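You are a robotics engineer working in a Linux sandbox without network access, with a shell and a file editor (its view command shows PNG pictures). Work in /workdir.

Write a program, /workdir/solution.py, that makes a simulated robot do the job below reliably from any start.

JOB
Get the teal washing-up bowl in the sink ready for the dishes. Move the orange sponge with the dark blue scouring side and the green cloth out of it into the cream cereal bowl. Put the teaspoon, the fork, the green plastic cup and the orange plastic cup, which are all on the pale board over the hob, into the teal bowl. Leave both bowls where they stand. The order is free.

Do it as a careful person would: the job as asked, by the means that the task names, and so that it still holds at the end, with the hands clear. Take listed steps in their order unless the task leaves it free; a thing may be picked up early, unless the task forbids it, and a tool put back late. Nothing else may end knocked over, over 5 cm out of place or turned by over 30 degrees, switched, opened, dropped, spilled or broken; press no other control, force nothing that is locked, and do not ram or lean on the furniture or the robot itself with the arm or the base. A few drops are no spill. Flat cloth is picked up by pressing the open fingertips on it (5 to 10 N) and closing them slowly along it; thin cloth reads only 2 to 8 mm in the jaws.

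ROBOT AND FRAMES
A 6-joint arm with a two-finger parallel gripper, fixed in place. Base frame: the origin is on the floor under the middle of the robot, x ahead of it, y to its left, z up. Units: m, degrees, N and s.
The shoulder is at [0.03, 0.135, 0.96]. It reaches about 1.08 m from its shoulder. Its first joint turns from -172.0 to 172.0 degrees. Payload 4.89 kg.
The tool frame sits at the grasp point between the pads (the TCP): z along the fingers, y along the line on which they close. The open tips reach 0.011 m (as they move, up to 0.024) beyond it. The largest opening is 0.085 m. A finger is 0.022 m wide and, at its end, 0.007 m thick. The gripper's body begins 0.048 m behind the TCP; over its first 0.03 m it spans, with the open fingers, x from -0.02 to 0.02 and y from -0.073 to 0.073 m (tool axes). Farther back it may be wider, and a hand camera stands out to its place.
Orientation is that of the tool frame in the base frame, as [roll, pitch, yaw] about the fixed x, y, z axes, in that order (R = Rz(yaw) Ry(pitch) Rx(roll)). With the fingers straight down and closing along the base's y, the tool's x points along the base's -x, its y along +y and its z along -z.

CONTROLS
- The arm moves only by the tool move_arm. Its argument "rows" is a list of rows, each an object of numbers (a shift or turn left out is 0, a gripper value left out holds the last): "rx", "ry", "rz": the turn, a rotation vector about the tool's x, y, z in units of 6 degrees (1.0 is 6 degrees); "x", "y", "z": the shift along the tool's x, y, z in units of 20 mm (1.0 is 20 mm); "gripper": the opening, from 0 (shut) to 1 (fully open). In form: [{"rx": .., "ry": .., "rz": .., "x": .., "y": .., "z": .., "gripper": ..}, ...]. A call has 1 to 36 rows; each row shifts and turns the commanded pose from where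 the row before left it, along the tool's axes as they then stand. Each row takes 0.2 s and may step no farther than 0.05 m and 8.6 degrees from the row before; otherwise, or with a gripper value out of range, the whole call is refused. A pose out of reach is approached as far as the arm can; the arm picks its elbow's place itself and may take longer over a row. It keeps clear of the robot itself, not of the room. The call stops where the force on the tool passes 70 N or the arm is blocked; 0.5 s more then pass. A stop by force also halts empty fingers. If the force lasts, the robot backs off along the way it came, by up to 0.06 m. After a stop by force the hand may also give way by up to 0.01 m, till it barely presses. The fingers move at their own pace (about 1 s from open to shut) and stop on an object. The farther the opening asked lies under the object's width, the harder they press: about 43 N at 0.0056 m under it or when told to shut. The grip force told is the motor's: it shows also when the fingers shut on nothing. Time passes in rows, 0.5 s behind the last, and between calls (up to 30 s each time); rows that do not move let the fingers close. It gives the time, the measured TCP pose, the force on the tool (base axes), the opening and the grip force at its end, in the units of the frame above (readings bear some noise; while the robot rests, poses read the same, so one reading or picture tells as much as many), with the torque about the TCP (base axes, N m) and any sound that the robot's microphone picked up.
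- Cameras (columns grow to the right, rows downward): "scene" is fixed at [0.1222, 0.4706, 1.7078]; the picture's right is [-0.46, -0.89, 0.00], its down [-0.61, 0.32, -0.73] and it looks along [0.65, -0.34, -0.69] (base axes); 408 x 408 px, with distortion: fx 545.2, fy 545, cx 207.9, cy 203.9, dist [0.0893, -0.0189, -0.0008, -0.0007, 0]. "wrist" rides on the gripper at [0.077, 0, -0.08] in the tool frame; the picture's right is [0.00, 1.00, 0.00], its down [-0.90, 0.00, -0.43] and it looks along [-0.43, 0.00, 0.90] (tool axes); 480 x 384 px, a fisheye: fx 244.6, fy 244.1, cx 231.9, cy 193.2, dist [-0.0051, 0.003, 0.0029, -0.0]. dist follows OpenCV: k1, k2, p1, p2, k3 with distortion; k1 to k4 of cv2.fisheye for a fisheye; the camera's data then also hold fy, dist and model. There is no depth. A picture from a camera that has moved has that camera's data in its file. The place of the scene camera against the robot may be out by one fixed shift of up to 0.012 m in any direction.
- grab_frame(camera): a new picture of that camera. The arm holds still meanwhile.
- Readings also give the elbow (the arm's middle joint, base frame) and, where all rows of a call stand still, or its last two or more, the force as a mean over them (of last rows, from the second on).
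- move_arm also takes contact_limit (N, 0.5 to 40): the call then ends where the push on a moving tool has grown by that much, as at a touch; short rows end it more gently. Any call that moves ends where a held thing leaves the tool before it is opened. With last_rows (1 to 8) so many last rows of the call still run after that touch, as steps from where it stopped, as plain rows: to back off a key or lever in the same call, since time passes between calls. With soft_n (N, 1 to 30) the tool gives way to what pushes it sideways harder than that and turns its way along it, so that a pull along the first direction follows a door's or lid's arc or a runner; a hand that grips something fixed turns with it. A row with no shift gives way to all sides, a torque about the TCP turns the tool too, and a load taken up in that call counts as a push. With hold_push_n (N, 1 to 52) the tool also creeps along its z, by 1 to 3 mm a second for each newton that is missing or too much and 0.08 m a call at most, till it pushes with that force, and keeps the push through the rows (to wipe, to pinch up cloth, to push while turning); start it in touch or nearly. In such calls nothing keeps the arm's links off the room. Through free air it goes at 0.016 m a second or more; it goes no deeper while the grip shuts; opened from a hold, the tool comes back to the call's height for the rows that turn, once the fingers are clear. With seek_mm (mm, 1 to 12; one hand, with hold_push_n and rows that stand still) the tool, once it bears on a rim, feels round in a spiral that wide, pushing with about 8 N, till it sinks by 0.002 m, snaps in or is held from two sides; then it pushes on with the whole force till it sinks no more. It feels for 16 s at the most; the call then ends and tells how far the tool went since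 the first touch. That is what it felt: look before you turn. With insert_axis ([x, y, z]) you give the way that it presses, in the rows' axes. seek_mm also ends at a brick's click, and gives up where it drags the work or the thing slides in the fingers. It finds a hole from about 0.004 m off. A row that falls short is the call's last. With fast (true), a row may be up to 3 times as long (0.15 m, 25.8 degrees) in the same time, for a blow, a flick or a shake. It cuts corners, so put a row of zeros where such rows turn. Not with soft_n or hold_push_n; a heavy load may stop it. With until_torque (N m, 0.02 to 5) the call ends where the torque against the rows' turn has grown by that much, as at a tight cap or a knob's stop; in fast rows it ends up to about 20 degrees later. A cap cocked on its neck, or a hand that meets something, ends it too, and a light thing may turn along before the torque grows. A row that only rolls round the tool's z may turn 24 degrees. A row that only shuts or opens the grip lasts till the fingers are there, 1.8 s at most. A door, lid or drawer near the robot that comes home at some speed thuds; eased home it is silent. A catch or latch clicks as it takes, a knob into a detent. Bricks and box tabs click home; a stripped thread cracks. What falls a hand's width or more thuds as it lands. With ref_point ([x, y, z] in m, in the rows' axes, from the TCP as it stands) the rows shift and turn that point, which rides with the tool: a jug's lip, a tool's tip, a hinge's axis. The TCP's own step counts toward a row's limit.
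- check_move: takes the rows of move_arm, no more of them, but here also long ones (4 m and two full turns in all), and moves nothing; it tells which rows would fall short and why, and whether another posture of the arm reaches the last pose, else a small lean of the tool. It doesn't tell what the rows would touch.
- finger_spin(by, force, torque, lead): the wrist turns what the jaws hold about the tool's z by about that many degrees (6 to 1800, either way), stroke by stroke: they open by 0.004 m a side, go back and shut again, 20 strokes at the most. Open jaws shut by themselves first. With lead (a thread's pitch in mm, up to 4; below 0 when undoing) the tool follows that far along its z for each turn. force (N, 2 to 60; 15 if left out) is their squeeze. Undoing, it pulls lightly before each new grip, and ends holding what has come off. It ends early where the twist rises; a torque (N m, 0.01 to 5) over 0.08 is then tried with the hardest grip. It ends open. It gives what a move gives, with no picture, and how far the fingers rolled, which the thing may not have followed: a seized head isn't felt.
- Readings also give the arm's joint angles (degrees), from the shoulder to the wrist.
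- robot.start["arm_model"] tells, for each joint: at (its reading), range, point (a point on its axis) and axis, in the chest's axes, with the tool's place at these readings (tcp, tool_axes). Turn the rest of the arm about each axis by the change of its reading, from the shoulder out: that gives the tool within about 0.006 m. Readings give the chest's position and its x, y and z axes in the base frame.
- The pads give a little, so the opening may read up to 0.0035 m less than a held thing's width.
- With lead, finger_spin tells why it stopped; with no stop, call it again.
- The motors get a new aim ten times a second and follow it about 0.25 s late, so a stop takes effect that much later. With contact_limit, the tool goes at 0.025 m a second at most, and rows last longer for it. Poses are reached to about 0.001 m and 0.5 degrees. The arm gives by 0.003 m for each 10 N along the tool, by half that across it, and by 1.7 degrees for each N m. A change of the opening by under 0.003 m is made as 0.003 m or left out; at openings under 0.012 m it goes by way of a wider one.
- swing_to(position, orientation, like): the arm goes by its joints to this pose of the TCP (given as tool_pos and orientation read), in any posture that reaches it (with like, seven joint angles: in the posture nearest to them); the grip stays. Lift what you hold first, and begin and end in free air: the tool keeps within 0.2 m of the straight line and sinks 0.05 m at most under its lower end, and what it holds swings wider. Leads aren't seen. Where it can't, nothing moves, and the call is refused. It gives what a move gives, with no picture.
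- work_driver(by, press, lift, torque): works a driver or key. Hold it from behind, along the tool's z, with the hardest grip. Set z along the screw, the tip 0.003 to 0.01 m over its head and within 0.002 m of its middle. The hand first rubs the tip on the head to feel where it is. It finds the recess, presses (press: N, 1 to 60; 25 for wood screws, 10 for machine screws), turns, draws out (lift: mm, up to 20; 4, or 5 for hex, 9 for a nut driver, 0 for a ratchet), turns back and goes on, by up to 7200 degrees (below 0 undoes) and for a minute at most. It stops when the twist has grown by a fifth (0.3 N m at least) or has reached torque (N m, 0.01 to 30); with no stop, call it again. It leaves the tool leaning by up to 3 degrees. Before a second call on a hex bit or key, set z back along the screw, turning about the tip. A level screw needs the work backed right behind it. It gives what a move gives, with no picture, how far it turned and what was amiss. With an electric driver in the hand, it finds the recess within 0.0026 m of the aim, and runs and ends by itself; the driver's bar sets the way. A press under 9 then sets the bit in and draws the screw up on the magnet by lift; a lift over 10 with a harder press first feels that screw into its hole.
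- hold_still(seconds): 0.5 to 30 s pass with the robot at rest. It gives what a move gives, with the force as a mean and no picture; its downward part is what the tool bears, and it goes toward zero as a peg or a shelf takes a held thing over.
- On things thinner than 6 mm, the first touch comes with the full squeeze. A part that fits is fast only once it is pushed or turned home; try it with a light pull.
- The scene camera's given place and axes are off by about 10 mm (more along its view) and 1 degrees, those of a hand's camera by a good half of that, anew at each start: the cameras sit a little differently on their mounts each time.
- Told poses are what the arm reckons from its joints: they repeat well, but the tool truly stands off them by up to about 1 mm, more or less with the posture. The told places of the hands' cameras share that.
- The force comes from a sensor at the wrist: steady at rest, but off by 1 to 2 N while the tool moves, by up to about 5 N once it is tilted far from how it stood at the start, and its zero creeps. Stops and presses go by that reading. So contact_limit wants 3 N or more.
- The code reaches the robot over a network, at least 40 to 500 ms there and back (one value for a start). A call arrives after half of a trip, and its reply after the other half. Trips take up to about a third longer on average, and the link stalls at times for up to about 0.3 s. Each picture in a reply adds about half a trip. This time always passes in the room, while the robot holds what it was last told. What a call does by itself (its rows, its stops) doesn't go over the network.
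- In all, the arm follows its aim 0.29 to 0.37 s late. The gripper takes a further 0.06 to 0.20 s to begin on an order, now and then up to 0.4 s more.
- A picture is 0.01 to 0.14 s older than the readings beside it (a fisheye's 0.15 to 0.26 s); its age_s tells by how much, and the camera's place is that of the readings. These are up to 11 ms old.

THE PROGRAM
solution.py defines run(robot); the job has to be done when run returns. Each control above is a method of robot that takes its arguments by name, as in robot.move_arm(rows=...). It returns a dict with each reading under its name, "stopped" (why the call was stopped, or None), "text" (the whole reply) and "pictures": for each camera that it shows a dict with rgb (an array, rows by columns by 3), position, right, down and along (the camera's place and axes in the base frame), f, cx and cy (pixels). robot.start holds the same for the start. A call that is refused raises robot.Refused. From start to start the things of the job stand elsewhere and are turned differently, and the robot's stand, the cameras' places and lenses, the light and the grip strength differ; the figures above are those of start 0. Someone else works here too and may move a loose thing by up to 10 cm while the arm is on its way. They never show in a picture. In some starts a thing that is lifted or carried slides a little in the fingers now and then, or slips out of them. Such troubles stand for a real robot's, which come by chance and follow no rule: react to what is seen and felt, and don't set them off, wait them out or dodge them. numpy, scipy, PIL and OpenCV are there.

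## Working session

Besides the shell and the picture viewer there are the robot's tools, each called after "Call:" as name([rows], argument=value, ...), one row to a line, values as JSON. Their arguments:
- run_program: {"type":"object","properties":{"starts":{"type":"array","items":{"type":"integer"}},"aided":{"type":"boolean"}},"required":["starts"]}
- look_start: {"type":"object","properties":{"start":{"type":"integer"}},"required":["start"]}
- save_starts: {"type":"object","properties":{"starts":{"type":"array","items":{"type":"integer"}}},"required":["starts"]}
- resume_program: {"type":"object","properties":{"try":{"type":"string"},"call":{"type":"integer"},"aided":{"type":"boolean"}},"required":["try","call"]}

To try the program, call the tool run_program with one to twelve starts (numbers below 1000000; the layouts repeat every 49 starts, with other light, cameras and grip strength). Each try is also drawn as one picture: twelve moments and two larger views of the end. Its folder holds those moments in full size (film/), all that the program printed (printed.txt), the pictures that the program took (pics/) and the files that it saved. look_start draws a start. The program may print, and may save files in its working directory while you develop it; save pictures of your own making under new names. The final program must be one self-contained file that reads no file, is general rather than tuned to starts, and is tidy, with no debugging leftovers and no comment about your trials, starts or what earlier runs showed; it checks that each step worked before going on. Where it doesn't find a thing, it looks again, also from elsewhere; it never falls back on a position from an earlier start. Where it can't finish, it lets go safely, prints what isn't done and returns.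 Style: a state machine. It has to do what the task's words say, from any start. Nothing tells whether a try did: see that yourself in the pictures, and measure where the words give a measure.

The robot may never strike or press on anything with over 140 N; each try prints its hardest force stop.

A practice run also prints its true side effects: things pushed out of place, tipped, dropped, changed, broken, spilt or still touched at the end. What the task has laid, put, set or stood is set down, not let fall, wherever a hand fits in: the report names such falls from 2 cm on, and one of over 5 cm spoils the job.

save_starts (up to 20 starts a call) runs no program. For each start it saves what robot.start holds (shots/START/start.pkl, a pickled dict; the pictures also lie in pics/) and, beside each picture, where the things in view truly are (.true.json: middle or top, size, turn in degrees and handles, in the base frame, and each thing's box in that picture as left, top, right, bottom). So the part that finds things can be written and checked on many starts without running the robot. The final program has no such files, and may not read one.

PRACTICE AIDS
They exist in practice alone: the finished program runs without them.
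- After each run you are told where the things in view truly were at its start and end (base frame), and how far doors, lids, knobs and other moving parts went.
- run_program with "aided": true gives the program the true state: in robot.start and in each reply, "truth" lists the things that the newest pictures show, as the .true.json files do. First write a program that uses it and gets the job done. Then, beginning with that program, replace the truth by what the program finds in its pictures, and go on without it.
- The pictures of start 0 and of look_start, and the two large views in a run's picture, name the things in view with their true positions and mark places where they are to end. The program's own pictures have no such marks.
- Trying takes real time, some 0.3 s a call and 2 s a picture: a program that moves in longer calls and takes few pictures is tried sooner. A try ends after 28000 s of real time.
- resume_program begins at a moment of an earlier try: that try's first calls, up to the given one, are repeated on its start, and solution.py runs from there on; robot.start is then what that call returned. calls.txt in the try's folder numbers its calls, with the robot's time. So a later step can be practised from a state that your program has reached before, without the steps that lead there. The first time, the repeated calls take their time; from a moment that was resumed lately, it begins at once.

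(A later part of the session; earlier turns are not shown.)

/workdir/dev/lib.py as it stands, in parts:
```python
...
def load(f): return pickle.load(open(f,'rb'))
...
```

```bash
cd /workdir && cat src/40_things.py
```

```text
# ------------------------------------------------------------------------------ things

def best_of(options, what):
    """The option of highest merit among (merit, option) pairs."""
    if not options:
        raise Trouble(f"no room for the hand to {what}")
    return max(options, key=lambda option: option[0])[1]


def roominess(gap):
    """Merit of a clearance: the first millimetres count most."""
    return 20 * (1 - math.exp(-gap / 0.008))


class Thing:
    """One thing to be moved. The state machine calls find, grasp, lift, place and arrived in turn.

    find tells whether the thing lies somewhere to be picked up; arrived, whether it is in its bowl.
    """

    colours = ()
    GRIP_WIDTHS = (0.0, FULL_OPENING)
    CARRY_Z = 1.125

    def __init__(self, name, kitchen):
        self.name, self.kitchen, self.arm = name, kitchen, kitchen.arm
        self.grip_aim = self.grip_pose = None

    @property
    def pose(self):
        return self.kitchen.poses[self.name]

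    def remember(self, pose):
        """Note the thing's pose, or that it is unknown; tells whether it is known."""
        self.kitchen.poses.pop(self.name, None)
        if pose:
            self.kitchen.poses[self.name] = pose
        return pose is not None

    def check_hold(self):
        low, high = self.GRIP_WIDTHS
        if not (self.arm.gripping and low < self.arm.width < high):
            raise Trouble(f"the {self.name} is not in the hand")

    def take_in_hand(self):
        """Note how the thing was gripped; from now on it moves with the hand."""
        self.check_hold()
        self.grip_aim, self.grip_pose = self.arm.aim, self.kitchen.poses.pop(self.name, None)
        self.kitchen.carried = self

    def aim_with(self, centre, angle):
        """The aim that has the held thing's middle at this point, turned by this angle."""
        reach = self.grip_aim.point - self.grip_pose.centre
        return self.grip_aim.turned(angle).at(centre + turn(UP, angle) @ reach)

    def plan_straddle(self, spots, opening, sides):
        """An aim that closes on one of the spots (point, heading, cost), across its heading.

        The hand leans where reach or room call for it, with the camera on its upper side.
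        """
        tree, options = self.kitchen.obstacles(self.name), []
        for (point, heading, cost), pitch, side, flip in itertools.product(
                spots, (0, 12, -12, 24, -24, 34, -34), sides, (0, 180)):
            axes = turn(along(heading), side) @ tool_axes(heading + flip, pitch, heading)
            aim = Aim.of(point, axes)
            if axes[2, 0] > -0.1 and self.arm.reaches(aim, aim.back(0.08)):
                path = [aim.back(distance) for distance in (0.013, 0.05, 0.09)]
                gap = clearance(tree, path, opening)
                if gap > 0:
                    options.append((roominess(gap) - cost - abs(pitch) / 6 - abs(side) / 3, aim))
        return best_of(options, f"take the {self.name}")

    def carry(self, home, plan, hover):
        """Carry the thing to a bowl and look for that bowl anew. Gives the aim to put it down at.

        plan gives that aim for the bowl's place, and hover the aim to look from.
        """
        kitchen, arm = self.kitchen, self.arm
        for _ in range(3):
            before = kitchen.poses[home].centre
            aim = plan(before)
            arm.travel(arm.within_reach(hover(aim)), self.CARRY_Z, step=0.03)
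            self.check_hold()
            kitchen.follow(home, [kitchen.snap()])
            if apart(before, kitchen.poses[home].centre) < 0.015:
                return aim.by(kitchen.poses[home].centre - before)
        raise Trouble(f"the bowl for the {self.name} is not found in one place")

    def release(self, opening):
        self.arm.grip(opening)
        self.kitchen.carried = None

    def put_back(self):
        """Set the thing down where it was taken from."""
        self.arm.travel(self.arm.within_reach(self.grip_aim.by(UP * 0.06)), self.CARRY_Z)
        self.arm.touch_down(self.grip_aim, self.grip_aim.by(UP * -0.01))
        self.release(min(self.arm.width + 0.025, FULL_OPENING))


class Soft(Thing):
    """Cloth and sponge share the cereal bowl: the cloth to the left, the sponge beside it."""

    LEFT = 90

    def areas_at_bowl(self):
        """The area of the thing's colour that shows within the bowl's rim, and just around it."""
        view = self.kitchen.look_at_bowl()
        spots = plan_grid(level(self.kitchen.bowl, BOWL_RIM_Z), 0.12, 0.12, 0.002)
        areas = view.sample(view.mask(self.colours), view.project(spots)) * 0.002 ** 2
        inside = apart(spots, self.kitchen.bowl) < 0.088
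        return areas[inside].sum(), areas[~inside].sum()


class Cloth(Soft):
    colours = ("lime",)
    GRIP_WIDTHS = (0.001, 0.04)
    CARRY_Z = 1.18
    OPENING = 0.06

    def __init__(self, name, kitchen):
        super().__init__(name, kitchen)
        self.spot = None

    def patches(self, views, middle, half):
        """Patches of cloth around this place, as points a little over what they lie on."""
        spots = block(middle, half, (0.0,), 0.005)
        spots[..., 2] = self.kitchen.ground(spots) + 0.015
        return colour_blobs(views, self.colours, spots)

    def seek(self, views, middle, half):
        """Choose a spot to pinch: near the cloth's middle, but not over a bowl's wall."""
        patch = next(iter(self.patches(views, middle, half)), ())
        if len(patch) < 120 or apart(patch.mean(0), self.kitchen.bowl) < 0.05:
            return False
        spots = patch[(abs(apart(patch, self.kitchen.basin) - 0.11) > 0.055)
                      & (abs(apart(patch, self.kitchen.bowl) - 0.06) > 0.04)]
        if not len(spots):
            raise Trouble("the cloth hangs where it cannot be pressed")
        self.spot = spots[apart(spots, patch.mean(0)).argmin()]
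        return True

    def find(self):
        kitchen = self.kitchen
        return (self.seek([kitchen.look_at_basin()], kitchen.basin, 0.2)
                or self.seek(kitchen.look_at_board(), kitchen.board.centre, 0.3))

    def plan_grasp(self):
        point = self.spot + UP * 0.015
        tree, out, options = self.kitchen.obstacles(), self.arm.azimuth(point), []
        for facing, lean in itertools.product((20, -35, 45, -60, 90, 150, -150), (8, 16)):
            aim = Aim(point, out + facing - 180, lean, out)
            path = [aim.by(UP * rise) for rise in (0, 0.05, 0.1, 0.15)]
            if self.arm.reaches(*path):
                gap = clearance(tree, path, self.OPENING)
                options.append((roominess(gap) - abs(facing - 20) / 15 - lean / 4, aim))
        return best_of(options, "take the cloth")

    def grasp(self):
        """Press the open fingertips on the cloth and close them slowly along it."""
        arm, aim = self.arm, self.plan_grasp()
        arm.travel(aim.by([-0.03, 0, 0.2]), CRUISE_Z, opening=self.OPENING)
        arm.move(aim.by(UP * 0.06))
        if not arm.feel(aim.by(UP * -0.035), 4):
            raise Trouble("the fingers met nothing where the cloth lay")
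        arm.grip(*[self.OPENING] * 3, hold_push_n=7)
        arm.grip(*np.linspace(self.OPENING - 0.005, 0, 12), hold_push_n=7)
        arm.grip(0, 0)

    def lift(self):
        aim = self.grip_aim
        self.arm.move(aim.by(UP * 0.1), aim.by([-0.04, 0, 0.2]), step=0.02)

    def place(self):
        """Lower the cloth with a twist, so that it coils up inside the bowl."""
        arm, spin = self.arm, self.arm.azimuth(self.kitchen.bowl) - 160
        aim = self.carry("bowl", lambda bowl: Aim(level(bowl, 1.05), spin),
                         lambda aim: aim.by(0.09 * along(spin)).at_height(self.CARRY_Z))
        above = Aim(level(aim.point, self.CARRY_Z - 0.02), spin, 10, spin + 160)
        arm.move(arm.within_reach(above), step=0.02)
        low = aim.turned(60).by(0.016 * along(self.LEFT)).at_height(BOWL_RIM_Z + 0.005)
        arm.move(aim.by(0.01 * along(self.LEFT)), low, step=0.008)
        arm.feel(low.at_height(0.94), 6)
        self.release(0.026)
        arm.move(low.at_height(1.07), step=0.02)

    def arrived(self):
        inside, around = self.areas_at_bowl()
        return inside > 0.0005 and around < inside / 3


class Sponge(Soft):
    """Taken by its top edge. Lying flat it is wider than the jaws, so it is taken by a corner."""

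    colours = SHAPES["sponge"].colours
    GRIP_WIDTHS = (0.004, FULL_OPENING)
    EDGE_OPENING, CORNER_OPENING, LET_GO_OPENING = 0.05, 0.078, 0.036
    ATTITUDES = [turn(UP, heading) @ turn([1, 0, 0], tilt)
                 for tilt, span in ((0, 90), (30, 360), (55, 360), (75, 360), (90, 180))
                 for heading in range(0, span, 15)]

    def __init__(self, name, kitchen):
        super().__init__(name, kitchen)
        self.flat = False

    def seek(self, views, middle, half, floor):
        spots = block(middle, half, np.arange(floor, floor + 0.12, 0.008), 0.008)
        pose = find_tilted(views, SHAPES["sponge"], spots, self.ATTITUDES, 0.55)
        cup = self.kitchen.poses.get("orange cup")
        if pose is None or (cup and apart(pose.centre, cup.centre) < 0.035):
            return self.remember(None)
        ground = self.kitchen.ground(pose.centre)
        self.flat = abs(pose.axes[2, 2]) > 0.6 and pose.centre[2] < ground + 0.031
        if self.flat:
            lying = upright(level(pose.centre, ground + 0.016), heading_of(pose.axes[:, 0]))
            pose, _ = fit(views, SHAPES["sponge"], lying, TURNING_IN_PLAN)
        return self.remember(pose)

    def look_in_basin(self):
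        kitchen = self.kitchen
        views = [kitchen.look_from(Aim(kitchen.way_in + shift, spin, 10, 0))
                 for shift, spin in (([-0.01, 0, 0], 75), ([0, -0.01, 0], 15))]
        return self.seek(views, kitchen.basin, 0.11, BASIN_FLOOR_Z)

    def find(self):
        kitchen = self.kitchen
        return self.look_in_basin() or (
            self.seek(kitchen.look_at_board(), kitchen.board.centre, 0.3, HOB_Z)
            and apart(self.pose.centre, kitchen.bowl) > 0.055)

    def stance(self):
        """The middle of the top edge, the heading it leans toward, and by how much."""
        normal = self.pose.axes[:, 2] * math.copysign(1, self.pose.axes[2, 2])
        top = self.pose.centre + SPONGE_HALF[1] * unit(UP - normal * normal[2])
        return top, heading_of(-normal), math.degrees(math.asin(min(normal[2], 1)))

    def plan_edge(self, point, heading, opening):
        """An aim at this point whose fingers close along the heading."""
        tree, options = self.kitchen.obstacles("sponge"), []
        for spin, lean, flip in itertools.product((90, -90), (0, 8, 16, 24), (0, 180)):
            aim = Aim(point, heading + spin, lean, heading + spin + flip)
            if self.arm.reaches(aim, aim.back(0.1)):
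                gap = clearance(tree, [aim, aim.back(0.05), aim.back(0.1)], opening)
                merit = roominess(gap) - abs(lean - 8) / 3 - abs(wrap(aim.spin)) / 60
                options.append((merit, aim))
        return best_of(options, "take the sponge")

    def approach(self, aim, opening):
        self.arm.move(self.kitchen.gate(aim), aim.back(0.08), aim.by(UP * 0.025), opening=opening)

    def stand_up(self, top, heading, tilt):
        """Draw the top edge off the wall, so that a finger fits behind it."""
        arm, aim = self.arm, self.plan_edge(top + UP * 0.021 + 0.002 * along(heading), heading, 0.0)
        self.approach(aim, 0.0)
        arm.feel(aim.by(UP * -0.003))
        pull = 2 * SPONGE_HALF[1] * math.sin(math.radians(tilt)) + 0.004
        arm.move(arm.aim.by(-pull * along(heading)), step=0.005)
        arm.move(arm.aim.by(UP * 0.02), step=0.004)
        arm.move(arm.aim.back(0.08))

    def take_edge(self, top, heading):
        aim = self.plan_edge(top - UP * 0.003, heading, self.EDGE_OPENING)
        self.approach(aim.by(UP * 0.01), self.EDGE_OPENING)
        self.arm.feel(aim, 4)
        self.arm.grip(0.025)
        self.arm.grip(0.01)

    def take_corner(self):
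        """Set the fingertips down on both sides of a corner with room around it, and close them."""
        tree, centre = self.kitchen.obstacles("sponge"), self.pose.centre
        spots = []
        for out in heading_of(self.pose.axes[:, 0]) + np.arange(45, 360, 90):
            room = tree.query(centre + 0.04 * along(out))[0]
            spots.append((centre + 0.036 * along(out), out, -500 * min(room, 0.04)))
        aim = self.plan_straddle(spots, self.CORNER_OPENING, (0,))
        self.approach(aim.by(UP * 0.015), self.CORNER_OPENING)
        self.arm.feel(aim.by(UP * -0.006), 4)
        self.arm.grip(*np.linspace(self.CORNER_OPENING, 0.008, 12), hold_push_n=4)
        self.arm.grip(0.008, 0.008)

    def grasp(self):
        for _ in range(4):
            if self.flat:
                return self.take_corner()
            top, heading, tilt = self.stance()
            if self.kitchen.ground(top + 0.033 * along(heading)) < top[2] - 0.02 or tilt < 6:
                return self.take_edge(top, heading)
            self.stand_up(top, heading, tilt)
            if not self.look_in_basin():
                raise Trouble("the sponge is no longer in sight")
        raise Trouble("the sponge does not come off the wall")

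    def lift(self):
        self.arm.move(self.grip_aim.by(UP * 0.03), self.kitchen.gate(self.grip_aim), step=0.02)

    def plan_slant(self, bowl):
        """An aim that slants the sponge in along the bowl's wall, beside the cloth."""
        tree, options = self.kitchen.obstacles("bowl"), []
        for off, spin in itertools.product(range(-90, 91, 15), (-90, 90)):
            toward = self.LEFT + off
            aim = Aim(level(bowl, 1.0) - 0.042 * along(toward), toward + spin, 15, toward)
            path = [aim.back(-0.018), aim.back(0.05), aim.by(UP * 0.11)]
            if self.arm.reaches(*path):
                merit = roominess(clearance(tree, path, self.LET_GO_OPENING) - 0.01)
                options.append((merit - abs(off) / 10 - abs(wrap(aim.spin)) / 30, aim))
        return best_of(options, "lay the sponge down")

    def slant_in(self):
        arm = self.arm
        aim = self.carry("bowl", self.plan_slant, lambda aim: aim.by(UP * 0.11))
        arm.move(aim.back(0.05), step=0.02)
        arm.feel(aim.back(-0.018), 6)
        self.kitchen.carried = None
        arm.move(arm.aim.by(0.008 * along(aim.toward)), step=0.003, opening=self.LET_GO_OPENING)
        arm.move(arm.aim.back(0.05), step=0.01)

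    def plan_lay(self, bowl):
        """An aim that lays the sponge on the cloth, with the held corner over the free side."""
        tree, options = self.kitchen.obstacles("bowl"), []
        for angle in range(0, 360, 15):
            aim = self.aim_with(level(bowl, 0.965), angle)
            path = [aim, aim.back(0.06), aim.by(UP * 0.13)]
            if self.arm.reaches(*path):
                off = wrap(heading_of(bowl - aim.point) - self.LEFT)
                merit = roominess(clearance(tree, path, self.CORNER_OPENING) - 0.01)
                options.append((merit - abs(off) / 10, aim))
        return best_of(options, "lay the sponge down")

    def lay_in(self):
        arm = self.arm
        aim = self.carry("bowl", self.plan_lay, lambda aim: aim.by(UP * 0.13))
        arm.move(aim.by(UP * 0.06), step=0.02)
        arm.feel(aim, 6)
        self.release(self.CORNER_OPENING)
        arm.move(arm.aim.back(0.06), step=0.015)

    def place(self):
        return self.lay_in() if self.flat else self.slant_in()

    def arrived(self):
        return self.areas_at_bowl()[0] > 0.002


class Cutlery(Thing):
    GRIP_WIDTHS = (0.002, 0.02)
    OPENING = 0.024
    # Places to grip, from the middle toward the head, with their costs; the handle's arch is best.
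    GRIP_COSTS = {0.005: 0, 0.015: 1.5, -0.015: 3, -0.035: 6, -0.055: 20}
    ASIDES = (0, 0.055, -0.055, 0.07, -0.07)

    def __init__(self, name, kitchen):
        super().__init__(name, kitchen)
        self.tried = []

    def find(self):
        if self.name not in self.kitchen.poses:
            self.kitchen.poses.update(self.kitchen.cutlery_on_board(self.kitchen.look_at_board()))
        return self.name in self.kitchen.poses

    def plan_grasp(self):
        """An aim at the handle, away from the spots where a grip has failed."""
        heading, spots = heading_of(self.pose.axes[:, 0]), []
        for offset, cost in self.GRIP_COSTS.items():
            point = self.pose.apply(np.array([offset, 0, 0.002]))
            failures = sum(apart(point, spot) < 0.014 for spot in self.tried)
            spots.append((point, heading, cost + 25 * failures))
        return self.plan_straddle(spots, self.OPENING, (0, 8, -8, 15, -15))

    def approach(self):
        """Bring the fingers close over the piece, watching it on the way. Gives the aim."""
        kitchen, arm = self.kitchen, self.arm
        view = kitchen.look_from(self.plan_grasp().back(0.1).at_height(1.05))
        plan, odd, seen = kitchen.board_clutter([view])
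        self.remember(plan.settle(self.name, self.pose, odd, seen))
        if plan.bare(self.name, self.pose, odd, seen):
            raise Trouble(f"the {self.name} is no longer where it was")
        aim = self.plan_grasp()
        arm.travel(aim.back(0.085), arm.aim.point[2], opening=self.OPENING)
        arm.move(aim.back(0.04))
        plan, odd, seen = kitchen.board_clutter([kitchen.snap()])
        if plan.bare(self.name, self.pose, odd, seen):
            raise Trouble(f"the {self.name} is no longer under the fingers")
        return aim

    def grasp(self):
        """Close the fingertips along the board, so that they also catch a handle that lies flat."""
        arm, aim = self.arm, self.approach()
        self.tried.append(aim.point)
        touched = arm.touch_down(aim.back(0.015), aim.back(0.006))
        tips = arm.aim.pose.apply(np.vstack(hand_parts(self.OPENING)))[:, 2].min()
        if not touched or tips > BOARD_Z + 0.006:
            raise Trouble(f"the fingers did not reach the board beside the {self.name}")
        sideways = abs(aim.pose.axes[2, 1])
        arm.move(arm.aim.by(UP * -sideways * self.OPENING / 2), step=0.003)
        arm.grip(0.0)

    def lift(self):
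        self.arm.move(self.grip_aim.by(UP * 0.02), self.grip_aim.back(0.08), step=0.015)

    def resting(self, basin, heading=0, aside=0.0):
        """The piece's pose as it lies across the washing-up bowl, so far aside of the middle."""
        pose = upright(level(basin) + aside * along(heading + 90), heading)
        rest = self.kitchen.ground(pose.apply(0.93 * SKINS[self.name])).max()
        return upright(level(pose.centre, rest + CUTLERY_RISE), heading)

    def plan_lay(self, basin):
        """An aim that lays the piece across the bowl's middle, or beside cups that stand there."""
        kitchen, options = self.kitchen, []
        laid = [kitchen.poses[name] for name in CUTLERY if kitchen.put_away(name)]
        line = heading_of(laid[0].axes[:, 0]) if laid else 100
        tree, cups = kitchen.obstacles(*CUTLERY), kitchen.obstacles("basin", *CUTLERY)
        for heading, aside in itertools.product(range(-180, 180, 5), self.ASIDES):
            pose = self.resting(basin, heading, aside)
            aim = self.aim_with(pose.centre, heading - heading_of(self.grip_pose.axes[:, 0]))
            path = [aim.by(UP * rise) for rise in (0, 0.04, 0.08, 0.12)]
            gap = clearance(tree, path, self.OPENING)
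            passing = Pose(level(pose.centre, BASIN_RIM_Z), pose.axes).apply(SKINS[self.name])
            if gap > -0.012 and cups.query(passing)[0].min() > 0.008 and self.arm.reaches(*path):
                askew = abs(wrap(2 * (heading - line))) / 2
                merit = roominess(gap + 0.008) - askew / 2 - 1000 * abs(aside)
                options.append((merit - 2 * (wrap(aim.spin) > 0), aim))
        return best_of(options, f"lay the {self.name} down")

    def place(self):
        arm = self.arm
        aim = self.carry("basin", self.plan_lay, lambda aim: aim.by([-0.03, 0, 0]).at_height(1.02))
        arm.move(aim.by(UP * 0.1), aim.by(UP * 0.04), step=0.025)
        arm.touch_down(aim, aim.at_height(BASIN_FLOOR_Z + 0.018))
        self.check_hold()
        self.release(self.OPENING)
        arm.move(aim.by(UP * 0.1), aim.at(self.kitchen.way_in), step=0.025)

    def arrived(self):
        kitchen = self.kitchen
        view = kitchen.look_at_basin()
        plan = PlanMap(self.resting(kitchen.basin).centre, 0.125)
        steel, seen = plan.steel(view, apart(plan.points, kitchen.basin) < 0.12)
        score, pose = plan.search(self.name, steel, seen)
        least = 0.32 - 0.05 * sum(map(kitchen.put_away, CUPS))
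        return self.remember(pose if score >= least else None)


class Cup(Thing):
    GRIP_WIDTHS = (0.055, 0.08)
    GRIP_POINT = np.array([0, 0, 0.028])
    LYING = [turn(UP, heading) @ turn([0, 1, 0], 84) for heading in range(0, 360, 20)]

    @property
    def colours(self):
        return SHAPES[self.name].colours

    @property
    def standing(self):
        return self.pose.axes[2, 2] > 0.7

    def seek(self, views, middle, half, floor):
        """Look for the cup standing on this floor, and failing that, lying on it."""
        shape = SHAPES[self.name]
        spots = plan_grid(level(middle, floor + CUP_HEIGHT / 2), half, half, 0.01)
        lying = block(middle, half, (floor + 0.032,), 0.006)
        return self.remember(find_upright(views, shape, spots, 0.55)
                             or find_tilted(views, shape, lying, self.LYING, 0.55))

    def find(self):
        kitchen = self.kitchen
        return (self.name in kitchen.poses
                or self.seek(kitchen.look_at_board(), kitchen.board.centre, 0.22, BOARD_Z))

    @staticmethod
    def hover(aim):
        """Back along the fingers, till their tips are just over the rims of standing cups."""
        return aim.back(0.055).at_height(BOARD_Z + CUP_HEIGHT + 0.03)

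    def plan_grasp(self):
        """An aim at the cup just under its rim."""
        point = self.pose.apply(self.GRIP_POINT)
        if not self.standing:
            spot = level(point, BOARD_Z + 0.033), heading_of(self.pose.axes[:, 2]), 0
            return self.plan_straddle([spot], FULL_OPENING, (0, 12, -12))
        tree, out, options = self.kitchen.obstacles(self.name), self.arm.azimuth(point), []
        for side, lean in itertools.product((8, 20, 35, 55, 75, -30, -50, -70), range(20, 51, 5)):
            aim = Aim(point, out + side - 180, lean, out + side)
            path = [aim, aim.back(0.04), self.hover(aim), aim.by([-0.02, 0, 0.04])]
            if self.arm.reaches(*path):
                gap = clearance(tree, path, FULL_OPENING)
                options.append((roominess(gap) - abs(lean - 25) / 3 - abs(side) / 20, aim))
        return best_of(options, f"take the {self.name}")

    def grasp(self):
        arm = self.arm
        for _ in range(4):
            before = self.pose
            view = self.kitchen.look_from(self.hover(self.plan_grasp()))
            if not self.seek([view], before.centre, 0.12, BOARD_Z):
                raise Trouble(f"the {self.name} is no longer where it was")
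            if apart(before.centre, self.pose.centre) < 0.008:
                break
        aim = self.plan_grasp()
        arm.move(self.hover(aim), aim.back(0.05), step=0.02)
        if arm.feel(aim, 4):
            raise Trouble(f"the fingers touched something on their way to the {self.name}")
        arm.grip(0.07)
        arm.grip(0.066)

    def lift(self):
        self.arm.move(self.grip_aim.by(UP * 0.01), self.grip_aim.by([-0.02, 0, 0.04]), step=0.015)

    def plan_stand(self, basin):
        """An aim that sets the cup on the bowl's floor, clear of what is there; far side first."""
        kitchen, options = self.kitchen, []
        tree, contents = kitchen.obstacles(), kitchen.obstacles("basin")
        radii, heights = np.linspace(*CUP_WALL, 11).T
        for side in range(-172, 180, 20):
            angle = self.arm.azimuth(basin) + side - self.grip_aim.spin + 180
            axes = turn(UP, angle) @ self.grip_pose.axes
            hull, spine = SHAPES[self.name].hull @ axes.T, np.outer(heights, axes[:, 2])
            for heading, radius in itertools.product(range(0, 360, 15), (0.042, 0.049)):
                centre = level(basin) + radius * along(heading)
                centre[2] = (kitchen.ground(centre + hull) - hull[:, 2]).max()
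                room = (contents.query(centre + spine)[0] - radii).min()
                aim = self.aim_with(centre, angle)
                path = [aim, aim.by(UP * 0.05), aim.by(UP * 0.11), aim.back(0.05)]
                if room > -0.02 and self.arm.reaches(aim, path[2]):
                    gap = clearance(tree, path, FULL_OPENING)
                    merit = 2 * roominess(room) + roominess(gap + 0.008) + 6 * along(heading)[0]
                    options.append((merit - abs(side) / 20 - 500 * centre[2], aim))
        return best_of(options, f"set the {self.name} down")

    def place(self):
        arm = self.arm
        aim = self.carry("basin", self.plan_stand,
                         lambda aim: aim.at(self.kitchen.way_in + [-0.03, 0.01, 0.05]))
        arm.move(aim.by(UP * 0.11), aim.by(UP * 0.05), step=0.02)
        arm.touch_down(aim, aim.by(UP * -0.015))
        self.check_hold()
        self.release(FULL_OPENING)
        arm.move(arm.aim.back(0.05), arm.aim.back(0.06).by(UP * 0.07), step=0.015)

    def arrived(self):
        view = self.kitchen.look_at_basin()
        return self.seek([view], self.kitchen.basin, 0.08, BASIN_FLOOR_Z)
```

```bash
cd /workdir && sed -n 60,107p src/00_head.py; cat src/20_arm.py src/14_cutlery.py
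```

```text
def wrap(angle):
    return (angle + 180.0) % 360.0 - 180.0


def turn(axis, angle):
    return Rotation.from_rotvec(unit(axis) * math.radians(angle)).as_matrix()


def tool_axes(spin, lean=0.0, toward=0.0):
    """Fingers down, spun about the vertical, then leaning with their tips toward a heading."""
    return turn(along(toward - 90), lean) @ turn(UP, spin) @ np.diag([-1.0, 1.0, -1.0])


def rings(profile, count=36):
    """Points on a body of revolution, given as (radius, height) pairs."""
    a = np.arange(count) * 2 * np.pi / count
    return np.vstack([np.column_stack([r * np.cos(a), r * np.sin(a), np.full(count, z)])
                      for r, z in profile])


def corners(xs, ys, zs):
    return np.array(list(itertools.product(xs, ys, zs)), float)


def strung(knots, step=0.005):
    """Points along a polyline, about one step apart."""
    knots = np.array(knots, float)
    return np.vstack([np.linspace(a, b, 2 + int(np.linalg.norm(b - a) / step))
                      for a, b in zip(knots, knots[1:])])


@dataclass
class Pose:
    centre: np.ndarray
    axes: np.ndarray

    def apply(self, points):
        return self.centre + points @ self.axes.T

    def local(self, points):
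        return (points - self.centre) @ self.axes


def upright(centre, heading=0.0):
    return Pose(np.array(centre, float), turn(UP, heading))


# ------------------------------------------------------------------------------ motion

class Trouble(Exception):
    """A step did not work; the state machine looks again and retries."""


@dataclass(frozen=True)
class Aim:
    """A pose of the hand. The hand camera stands out toward the heading spin + 180."""
    point: np.ndarray
    spin: float
    lean: float = 0.0
    toward: float = 0.0

    @classmethod
    def of(cls, point, axes):
        lean, toward = math.degrees(math.acos(min(1, -axes[2, 2]))), heading_of(axes[:, 2])
        spin = heading_of((axes.T @ tool_axes(0, lean, toward))[0] * [1, -1, 0])
        return cls(np.array(point, float), spin, lean, toward)

    @cached_property
    def pose(self):
        return Pose(self.point, tool_axes(self.spin, self.lean, self.toward))

    def at(self, point):
        return replace(self, point=np.array(point, float))

    def at_height(self, z):
        return self.at(level(self.point, z))

    def by(self, shift):
        return self.at(self.point + shift)

    def back(self, distance):
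        return self.by(-distance * self.pose.axes[:, 2])

    def turned(self, angle):
        """Turned about the vertical, which keeps a held thing as level as it was."""
        return replace(self, spin=self.spin + angle, toward=self.toward + angle)


def hand_balls(opening):
    """The hand and its camera as balls in the tool frame: centres and radii."""
    half, tip = opening / 2, tip_reach(opening)
    balls = [(0, 0, z, 0.044) for z in (-0.1, -0.14, -0.19, -0.24)] + [(0.07, 0, -0.098, 0.028)]
    for x, y in itertools.product((-1, 1), repeat=2):
        balls += [(0.006 * x, (half + 0.003) * y, tip - 0.005, 0.005),
                  (0.005 * x, (half + 0.005) * y, tip - 0.024, 0.007),
                  (0.007 * x, (half + 0.014) * y, tip - 0.052, 0.012),
                  (0.005 * x, (half / 4 + 0.046) * y, -0.072, 0.016)]
    balls = np.array(balls)
    return balls[:, :3], balls[:, 3]


def clearance(tree, aims, opening):
    """The least gap between the hand, at any of these aims, and the obstacle points."""
    centres, radii = hand_balls(opening)
    return (tree.query(np.array([aim.pose.apply(centres) for aim in aims]))[0] - radii).min()


class Arm:
    """The robot's arm: what it can reach, and moves along straight lines."""

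    def __init__(self, robot):
        self.robot = robot
        model, chest = robot.start["arm_model"], np.array(robot.start["chest position"])
        joints, axes = np.array(model["point"]) + chest, unit(model["axis"])
        self.base = level(joints[0], joints[1][2])
        self.length = sum(np.linalg.norm(np.cross(joints[b] - joints[a], axes[1]))
                          for a, b in ((1, 3), (3, 4)))
        self.side = (joints[5] - self.base) @ axes[1]
        self.neck = (joints[4] - joints[6]) @ axes[5]
        self.hand = (np.array(model["tcp"]) + chest - joints[5]) @ axes[6]
        self.opening = min(robot.start["width"], FULL_OPENING)
        self.note(robot.start)

    def note(self, reply):
        axes = Rotation.from_euler("xyz", reply["orientation"], degrees=True).as_matrix()
        self.aim = Aim.of(reply["tool_pos"], axes)
        self.width, self.squeeze = reply["width"], reply["grasp_force"]

    @property
    def gripping(self):
        return self.width > 0.001 and self.squeeze > 2

    def azimuth(self, point):
        return heading_of(point - self.base)

    def posture(self, aim):
        """The arm's spare reach, the first joint's angle and the wrist's roll at this aim."""
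        x, _, z = aim.pose.axes.T
        wrist = aim.point - self.hand * z - self.base
        swing = heading_of(wrist) - math.degrees(math.asin(self.side / math.hypot(*wrist[:2])))
        neck = unit(np.cross(z, along(swing + 90)))
        forearm = wrist - self.neck * neck
        roll = heading_of((-x @ neck, -x @ np.cross(z, neck)))
        return self.length - math.hypot(forearm @ along(swing), forearm[2]), swing, roll

    def reaches(self, *aims):
        return all(spare > 0.01 and abs(roll) < 171 for spare, _, roll in map(self.posture, aims))

    def within_reach(self, aim):
        """The aim, drawn toward the robot as far as need be."""
        while self.posture(aim)[0] <= 0.01:
            aim = aim.by(-0.005 * along(self.azimuth(aim.point)))
        return aim

    def coordinates(self, aim):
        """Point, spin and lean as numbers to interpolate; the spin keeps off the wrist's stop."""
        _, swing, roll = self.posture(aim)
        spin = swing - roll + wrap(aim.spin - swing + roll)
        return np.r_[aim.point, spin, aim.lean * along(aim.toward)[:2]]

    def rows(self, aims, step):
        rows, pose, here = [], self.aim.pose, self.coordinates(self.aim)
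        for there in map(self.coordinates, aims):
            d = there - here
            count = max(np.linalg.norm(d[:3]) / step, (abs(d[3]) + math.hypot(*d[4:])) / 8, 1)
            for c in np.linspace(here, there, math.ceil(count) + 1)[1:]:
                to = Aim(c[:3], c[3], math.hypot(*c[4:]), heading_of(c[4:])).pose
                twist = Rotation.from_matrix(pose.axes.T @ to.axes).as_rotvec(degrees=True)
                values = np.r_[pose.local(to.centre) / 0.02, twist / 6]
                rows.append(dict(zip(("x", "y", "z", "rx", "ry", "rz"), map(float, values))))
                pose = to
            here = there
        return rows

    def send(self, rows, **options):
        """Run rows. Tells whether a touch ended them; any other stop is trouble."""
        rows = [{"gripper": float(self.opening / FULL_OPENING), **row} for row in rows]
        for first in range(0, len(rows), 36):
            reply = self.robot.move_arm(rows=rows[first:first + 36], **options)
            self.note(reply)
            if reply["stopped"]:
                if "contact_limit" in options and "as was asked" in reply["stopped"]:
                    return True
                raise Trouble(reply["stopped"])
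        return False

    def move(self, *aims, step=0.04, opening=None, within=0.012):
        """Go through free air, by way of these aims, and come to rest."""
        self.opening = self.opening if opening is None else opening
        self.send(self.rows(aims, step) + [{}])
        if np.linalg.norm(self.aim.point - aims[-1].point) > within:
            raise Trouble("the arm fell short of its aim")

    def travel(self, aim, height, **options):
        """Rise to a safe height, cross over, and go down to the aim."""
        ends = [self.within_reach(end.at_height(height)) if end.point[2] < height - 0.004 else end
                for end in (self.aim, aim)]
        self.move(*ends, aim, **options)

    def feel(self, aim, limit=3.0, step=0.005):
        """Go slowly toward the aim; tells whether something was touched on the way."""
        return self.send(self.rows([aim], step), contact_limit=limit)

    def touch_down(self, expected, farthest):
        """Feel down for a hard surface. An early touch may be noise, so it is tried again."""
        for _ in range(3):
            touched = self.feel(farthest)
            if not touched or self.aim.point[2] < expected.point[2] + 0.006:
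                break
        return touched

    def grip(self, *openings, **options):
        self.opening = openings[-1]
        self.send([{"gripper": float(o / FULL_OPENING)} for o in openings], **options)


# Outlines of the cutlery: (distance from the middle toward the head, half width).
CUTLERY = {
    "fork": [(-0.0975, 0.005), (-0.085, 0.006), (-0.02, 0.0045), (0.025, 0.004), (0.04, 0.011),
             (0.055, 0.0125), (0.0975, 0.011)],
    "teaspoon": [(-0.07, 0.004), (-0.06, 0.0055), (-0.01, 0.003), (0.022, 0.003), (0.032, 0.011),
                 (0.046, 0.0145), (0.062, 0.011), (0.07, 0.003)],
}
CUTLERY_RISE = 0.007
CELL = 0.0015


class PlanMap:
    """A square patch of a level surface, as an image: rows run along x and columns along y."""

    def __init__(self, middle, half):
        self.size = 2 * int(half / CELL) + 1
        self.origin = middle - CELL * (self.size // 2) * np.array([1, 1, 0])
        rows, columns = np.indices((self.size, self.size))
        self.points = self.origin + CELL * np.stack([rows, columns, 0 * rows], -1)

    def clutter(self, views, surface, covers):
        """How unlike the plain surface each cell looks (0 to 1), and how well it is seen.

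        surface marks the cells of the plain surface; covers are point sets that hide it.
        """
        total, weights = 0.0, 1e-6
        for view in views:
            pixels = view.project(self.points)
            hidden = cv2.morphologyEx(view.mask(("green", "lime", "orange")), cv2.MORPH_OPEN,
                                      np.ones((13, 13)))
            for points in covers:
                hidden = np.maximum(hidden, view.silhouette(points))
            seen = view.clear * (1 - cv2.dilate(hidden, np.ones((7, 7))))
            known = ((view.sample(seen, pixels) > 0.99) & surface).astype(np.float32)
            shade = np.log(view.sample(view.rgb, pixels).mean(2) + 0.03)
            around = cv2.GaussianBlur(shade * known, (0, 0), 12)
            around /= cv2.GaussianBlur(known, (0, 0), 12) + 1e-9
            filled = np.clip(np.where(known > 0, shade, around) * 70 + 245, 0, 255).astype(np.uint8)
            plain = (cv2.medianBlur(filled, 41) - 245.0) / 70
            grain = np.hypot(*np.gradient(cv2.GaussianBlur(shade, (0, 0), 0.7)))
            odd = np.clip(abs(shade - plain) / 0.2, 0, 1) + np.clip(grain / 0.05, 0, 1)
            weight = known * unit(view.pose().centre - self.points)[..., 2].clip(0) ** 6
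            total, weights = total + weight * odd / 2, weights + weight
        return (total / weights).astype(np.float32), (weights > 0.01).astype(np.float32)

    def steel(self, view, surface):
        """Like clutter, for the washing-up bowl: there steel shows as a lack of teal."""
        pixels = view.project(self.points)
        cups = cv2.morphologyEx(view.mask(("green", "lime", "orange")), cv2.MORPH_OPEN,
                                np.ones((9, 9)))
        seen = view.sample(view.clear * (1 - cv2.dilate(cups, np.ones((7, 7)))), pixels) > 0.99
        rgb = view.sample(view.rgb, pixels)
        redness = rgb[..., 0] / (rgb[..., 1] + 0.02)
        return np.clip((redness - 0.3) / 0.3, 0, 1), (seen & surface).astype(np.float32)

    @staticmethod
    def stencil(name, heading):
        """The piece's outline at this heading, filled, in the middle of a small image."""
        half = np.array(CUTLERY[name])
        edge = np.vstack([half, half[::-1] * [1, -1]]) @ turn(UP, heading)[:2, :2].T
        image = np.zeros((151, 151), np.uint8)
        cv2.fillPoly(image, [((edge[:, ::-1] / CELL + 75) * 16).round().astype(np.int32)], 255,
                     cv2.LINE_AA, 4)
        return image.astype(np.float32) / 255

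    def best_match(self, name, evidence, headings, allowed):
        """The pose at which the piece has most evidence on it and least beside it."""
        best = (-np.inf, None)
        for heading in headings:
            body = self.stencil(name, heading)
            margin = cv2.dilate(body, np.ones((13, 13))) - cv2.dilate(body, np.ones((5, 5)))
            score = cv2.filter2D(evidence, -1, body / body.sum() - 0.4 * margin / margin.sum(),
                                 borderType=cv2.BORDER_CONSTANT)
            cell = np.unravel_index(np.where(allowed, score, -np.inf).argmax(), score.shape)
            if score[cell] > best[0]:
                best = (score[cell], upright(self.points[cell], heading))
        return best

    def settle(self, name, pose, odd, seen):
        """The best pose near this one. Unseen cells count for more here than in the search."""
        near = np.linalg.norm(self.points - pose.centre, axis=-1) < 0.03
        headings = heading_of(pose.axes[:, 0]) + np.arange(-5, 6)
        return self.best_match(name, (odd - 0.65) * seen, headings, near)[1]

    def search(self, name, odd, seen):
        """The piece's best score anywhere, and its pose there."""
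        score, rough = self.best_match(name, (odd - 0.35) * seen, np.arange(0, 360, 8), seen > 0)
        return score, self.settle(name, rough, odd, seen)

    def profile(self, name, pose, odd, seen):
        """The clutter on each centimetre of the piece's length; NaN where that is not seen."""
        x, y, _ = np.moveaxis(pose.local(self.points), -1, 0)
        on = (abs(y) < np.interp(x, *zip(*CUTLERY[name])) + 0.003) & (seen > 0)
        end = round(CUTLERY[name][-1][0] / 0.01)
        stretches = [odd[on & (abs(x - 0.01 * k) < 0.008)] for k in range(1 - end, end)]
        return np.array([cells.mean() if len(cells) > 50 else np.nan for cells in stretches])

    def bare(self, name, pose, odd, seen):
        """Whether plain surface shows where a stretch of the piece should be."""
        return (self.profile(name, pose, odd, seen)[1:-1] < 0.2).any()

    def beside(self, name, pose):
        """True on the cells that this piece leaves free."""
        local = abs(pose.local(self.points))
        return (local[..., 0] > CUTLERY[name][-1][0] + 0.004) | (local[..., 1] > 0.016)

    def find_cutlery(self, names, odd, seen):
        """Poses of the pieces. Each gets to claim clutter first; what explains most wins."""
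        deals = []
        for order in itertools.permutations(names):
            left, deal, worth = seen, {}, 0.0
            for name in order:
                score, pose = self.search(name, odd, left)
                profile = self.profile(name, pose, odd, left)
                if score >= 0.25:
                    deal[name] = pose
                    worth += np.nan_to_num(np.minimum(profile, 0.6) - 0.4, nan=-0.07).sum()
                    left = left * self.beside(name, pose)
            deals.append((worth, deal))
        return max(deals, key=lambda d: d[0])[1]
```

```bash
cd /workdir && python - <<'E'
import json,glob
from PIL import Image, ImageDraw
fs=[f for f in sorted(glob.glob('runs/045_start2479/pics/*_wrist.png'))]
sel=[f for f in fs if 76<=int(f.split('/')[-1][:3])<=100][:8]
W=Image.new('RGB',(480*3,384*3))
for i,f in enumerate(sel+[fs[-1]]):
    im=Image.open(f).convert('RGB'); j=json.load(open(f[:-4]+'.json'))
    ImageDraw.Draw(im).text((5,5),f.split('/')[-1]+str([round(v,3) for v in j['position']]),fill='yellow')
    W.paste(im,(480*(i%3),384*(i//3)))
W.save('viz/f2479.png')
E
cat runs/045_start2479/printed.txt | head -40; cat dev/wrap.py; ls runs/045_start2479/film
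```

```text
Moving the cloth.
Moving the sponge.
Moving the teaspoon.
PLACE: stopped in row 7: the held thing left the tool; the commanded pose is now the measured one
Moving the teaspoon.
VERIFY: the teaspoon is not seen in its bowl
Moving the teaspoon.
VERIFY: the teaspoon is not seen in its bowl
Moving the teaspoon.
VERIFY: the teaspoon is not seen in its bowl
Moving the teaspoon.
VERIFY: the teaspoon is not seen in its bowl
Moving the teaspoon.
VERIFY: the teaspoon is not seen in its bowl
Moving the fork.
Moving the green cup.
Moving the orange cup.
The job is done.


# ---- development wrapper
import pickle, time, traceback, os, builtins
NAMES = {'scouring sponge': 'sponge', 'cereal bowl': 'bowl', 'microfibre cloth': 'cloth', 'teaspoon': 'spoon', 'washing-up bowl': 'basin', 'fork': 'fork', 'plastic cup': 'cup'}
def instrument(robot):
    log = open('log.txt', 'w'); n = [0]; calls = [0]; last = {}; box = {}
    def say(*a):
        builtins.print(*a, file=log); log.flush()
    globals()['say'] = say
    globals()['print'] = lambda *a: (say('#', *a), builtins.print(str(a[0])[:70]) if isinstance(a[0], str) and (a[0].split(':')[0].isupper() or a[0].startswith(('Not done', 'The job'))) else None)
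    def moved(t):
        seen = last.setdefault(t['name'], [])
        if any(np.linalg.norm(np.array(t['centre']) - c) < 0.004 for c in (seen if 'cup' in t['name'] else seen[-1:])): return False
        seen.append(np.array(t['centre'])); return True
    class Proxy:
        def __getattr__(self, name):
            f = getattr(robot, name)
            if name in ('start', 'Refused'): return f
            def call(**kw):
                r = f(**kw); calls[0] += 1; job = box['job']; k = job.kitchen
                if name != 'grab_frame':
                    say(calls[0], name, len(kw.get('rows', [])), {k: v for k, v in kw.items() if k != 'rows'}, 't', r['t'], r['tool_pos'], 'F', r['ft_force'], 'w', r['width'], r['grasp_force'], (r['stopped'] or '')[:70], [l for l in r['text'].split('\n') if 'sound' in l.lower() or 'heard' in l.lower()] or '')
                else:
                    n[0] += 1; cam = kw['camera']; d = dict(r['pictures'][cam])
                    d.update(tp=k.arm.aim.point, tR=k.arm.aim.pose.axes, width=k.arm.width, truth=r.get('truth'), mount=k.camera.mount, gain=k.camera.gain, held=k.carried.colours if k.carried else (), sink=k.sink, poses={n: (p.centre, p.axes) for n, p in k.poses.items()})
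                    pickle.dump(d, open(f'f{n[0]:02d}_{cam}.pkl', 'wb')); box['truth'] = r.get('truth')
                    say(calls[0], 'picture', n[0], cam, *[f"| {NAMES[t['name']]} {t['centre']} {t.get('yaw', '')} {t.get('tilt', '')}" for t in (r.get('truth') or []) if t['name'] in NAMES and moved(t)])
                return r
            return call
    job = box['job'] = Job(Proxy()); job.box = box
    old = Thing.take_in_hand
    def take(self):
        a = self.arm.aim; p = self.kitchen.poses.get(self.name)
        say('# grip', self.name, a.point.round(4), round(a.spin), round(a.lean), round(a.toward), 'pose', p and (p.centre.round(4), round(heading_of(p.axes[:, 0])))); old(self)
    Thing.take_in_hand = take
    return job
def experiment(job): job.run()
def run(robot):
    job = instrument(robot); say('# cwd', os.getcwd())
    try: experiment(job)
    except Exception: builtins.print(traceback.format_exc()[-900:]); say(traceback.format_exc())
00_0s.png
01_19s.png
02_41s.png
03_76s.png
04_95s.png
05_115s.png
06_141s.png
07_169s.png
08_210s.png
09_265s.png
10_317s.png
11_354s.png
```

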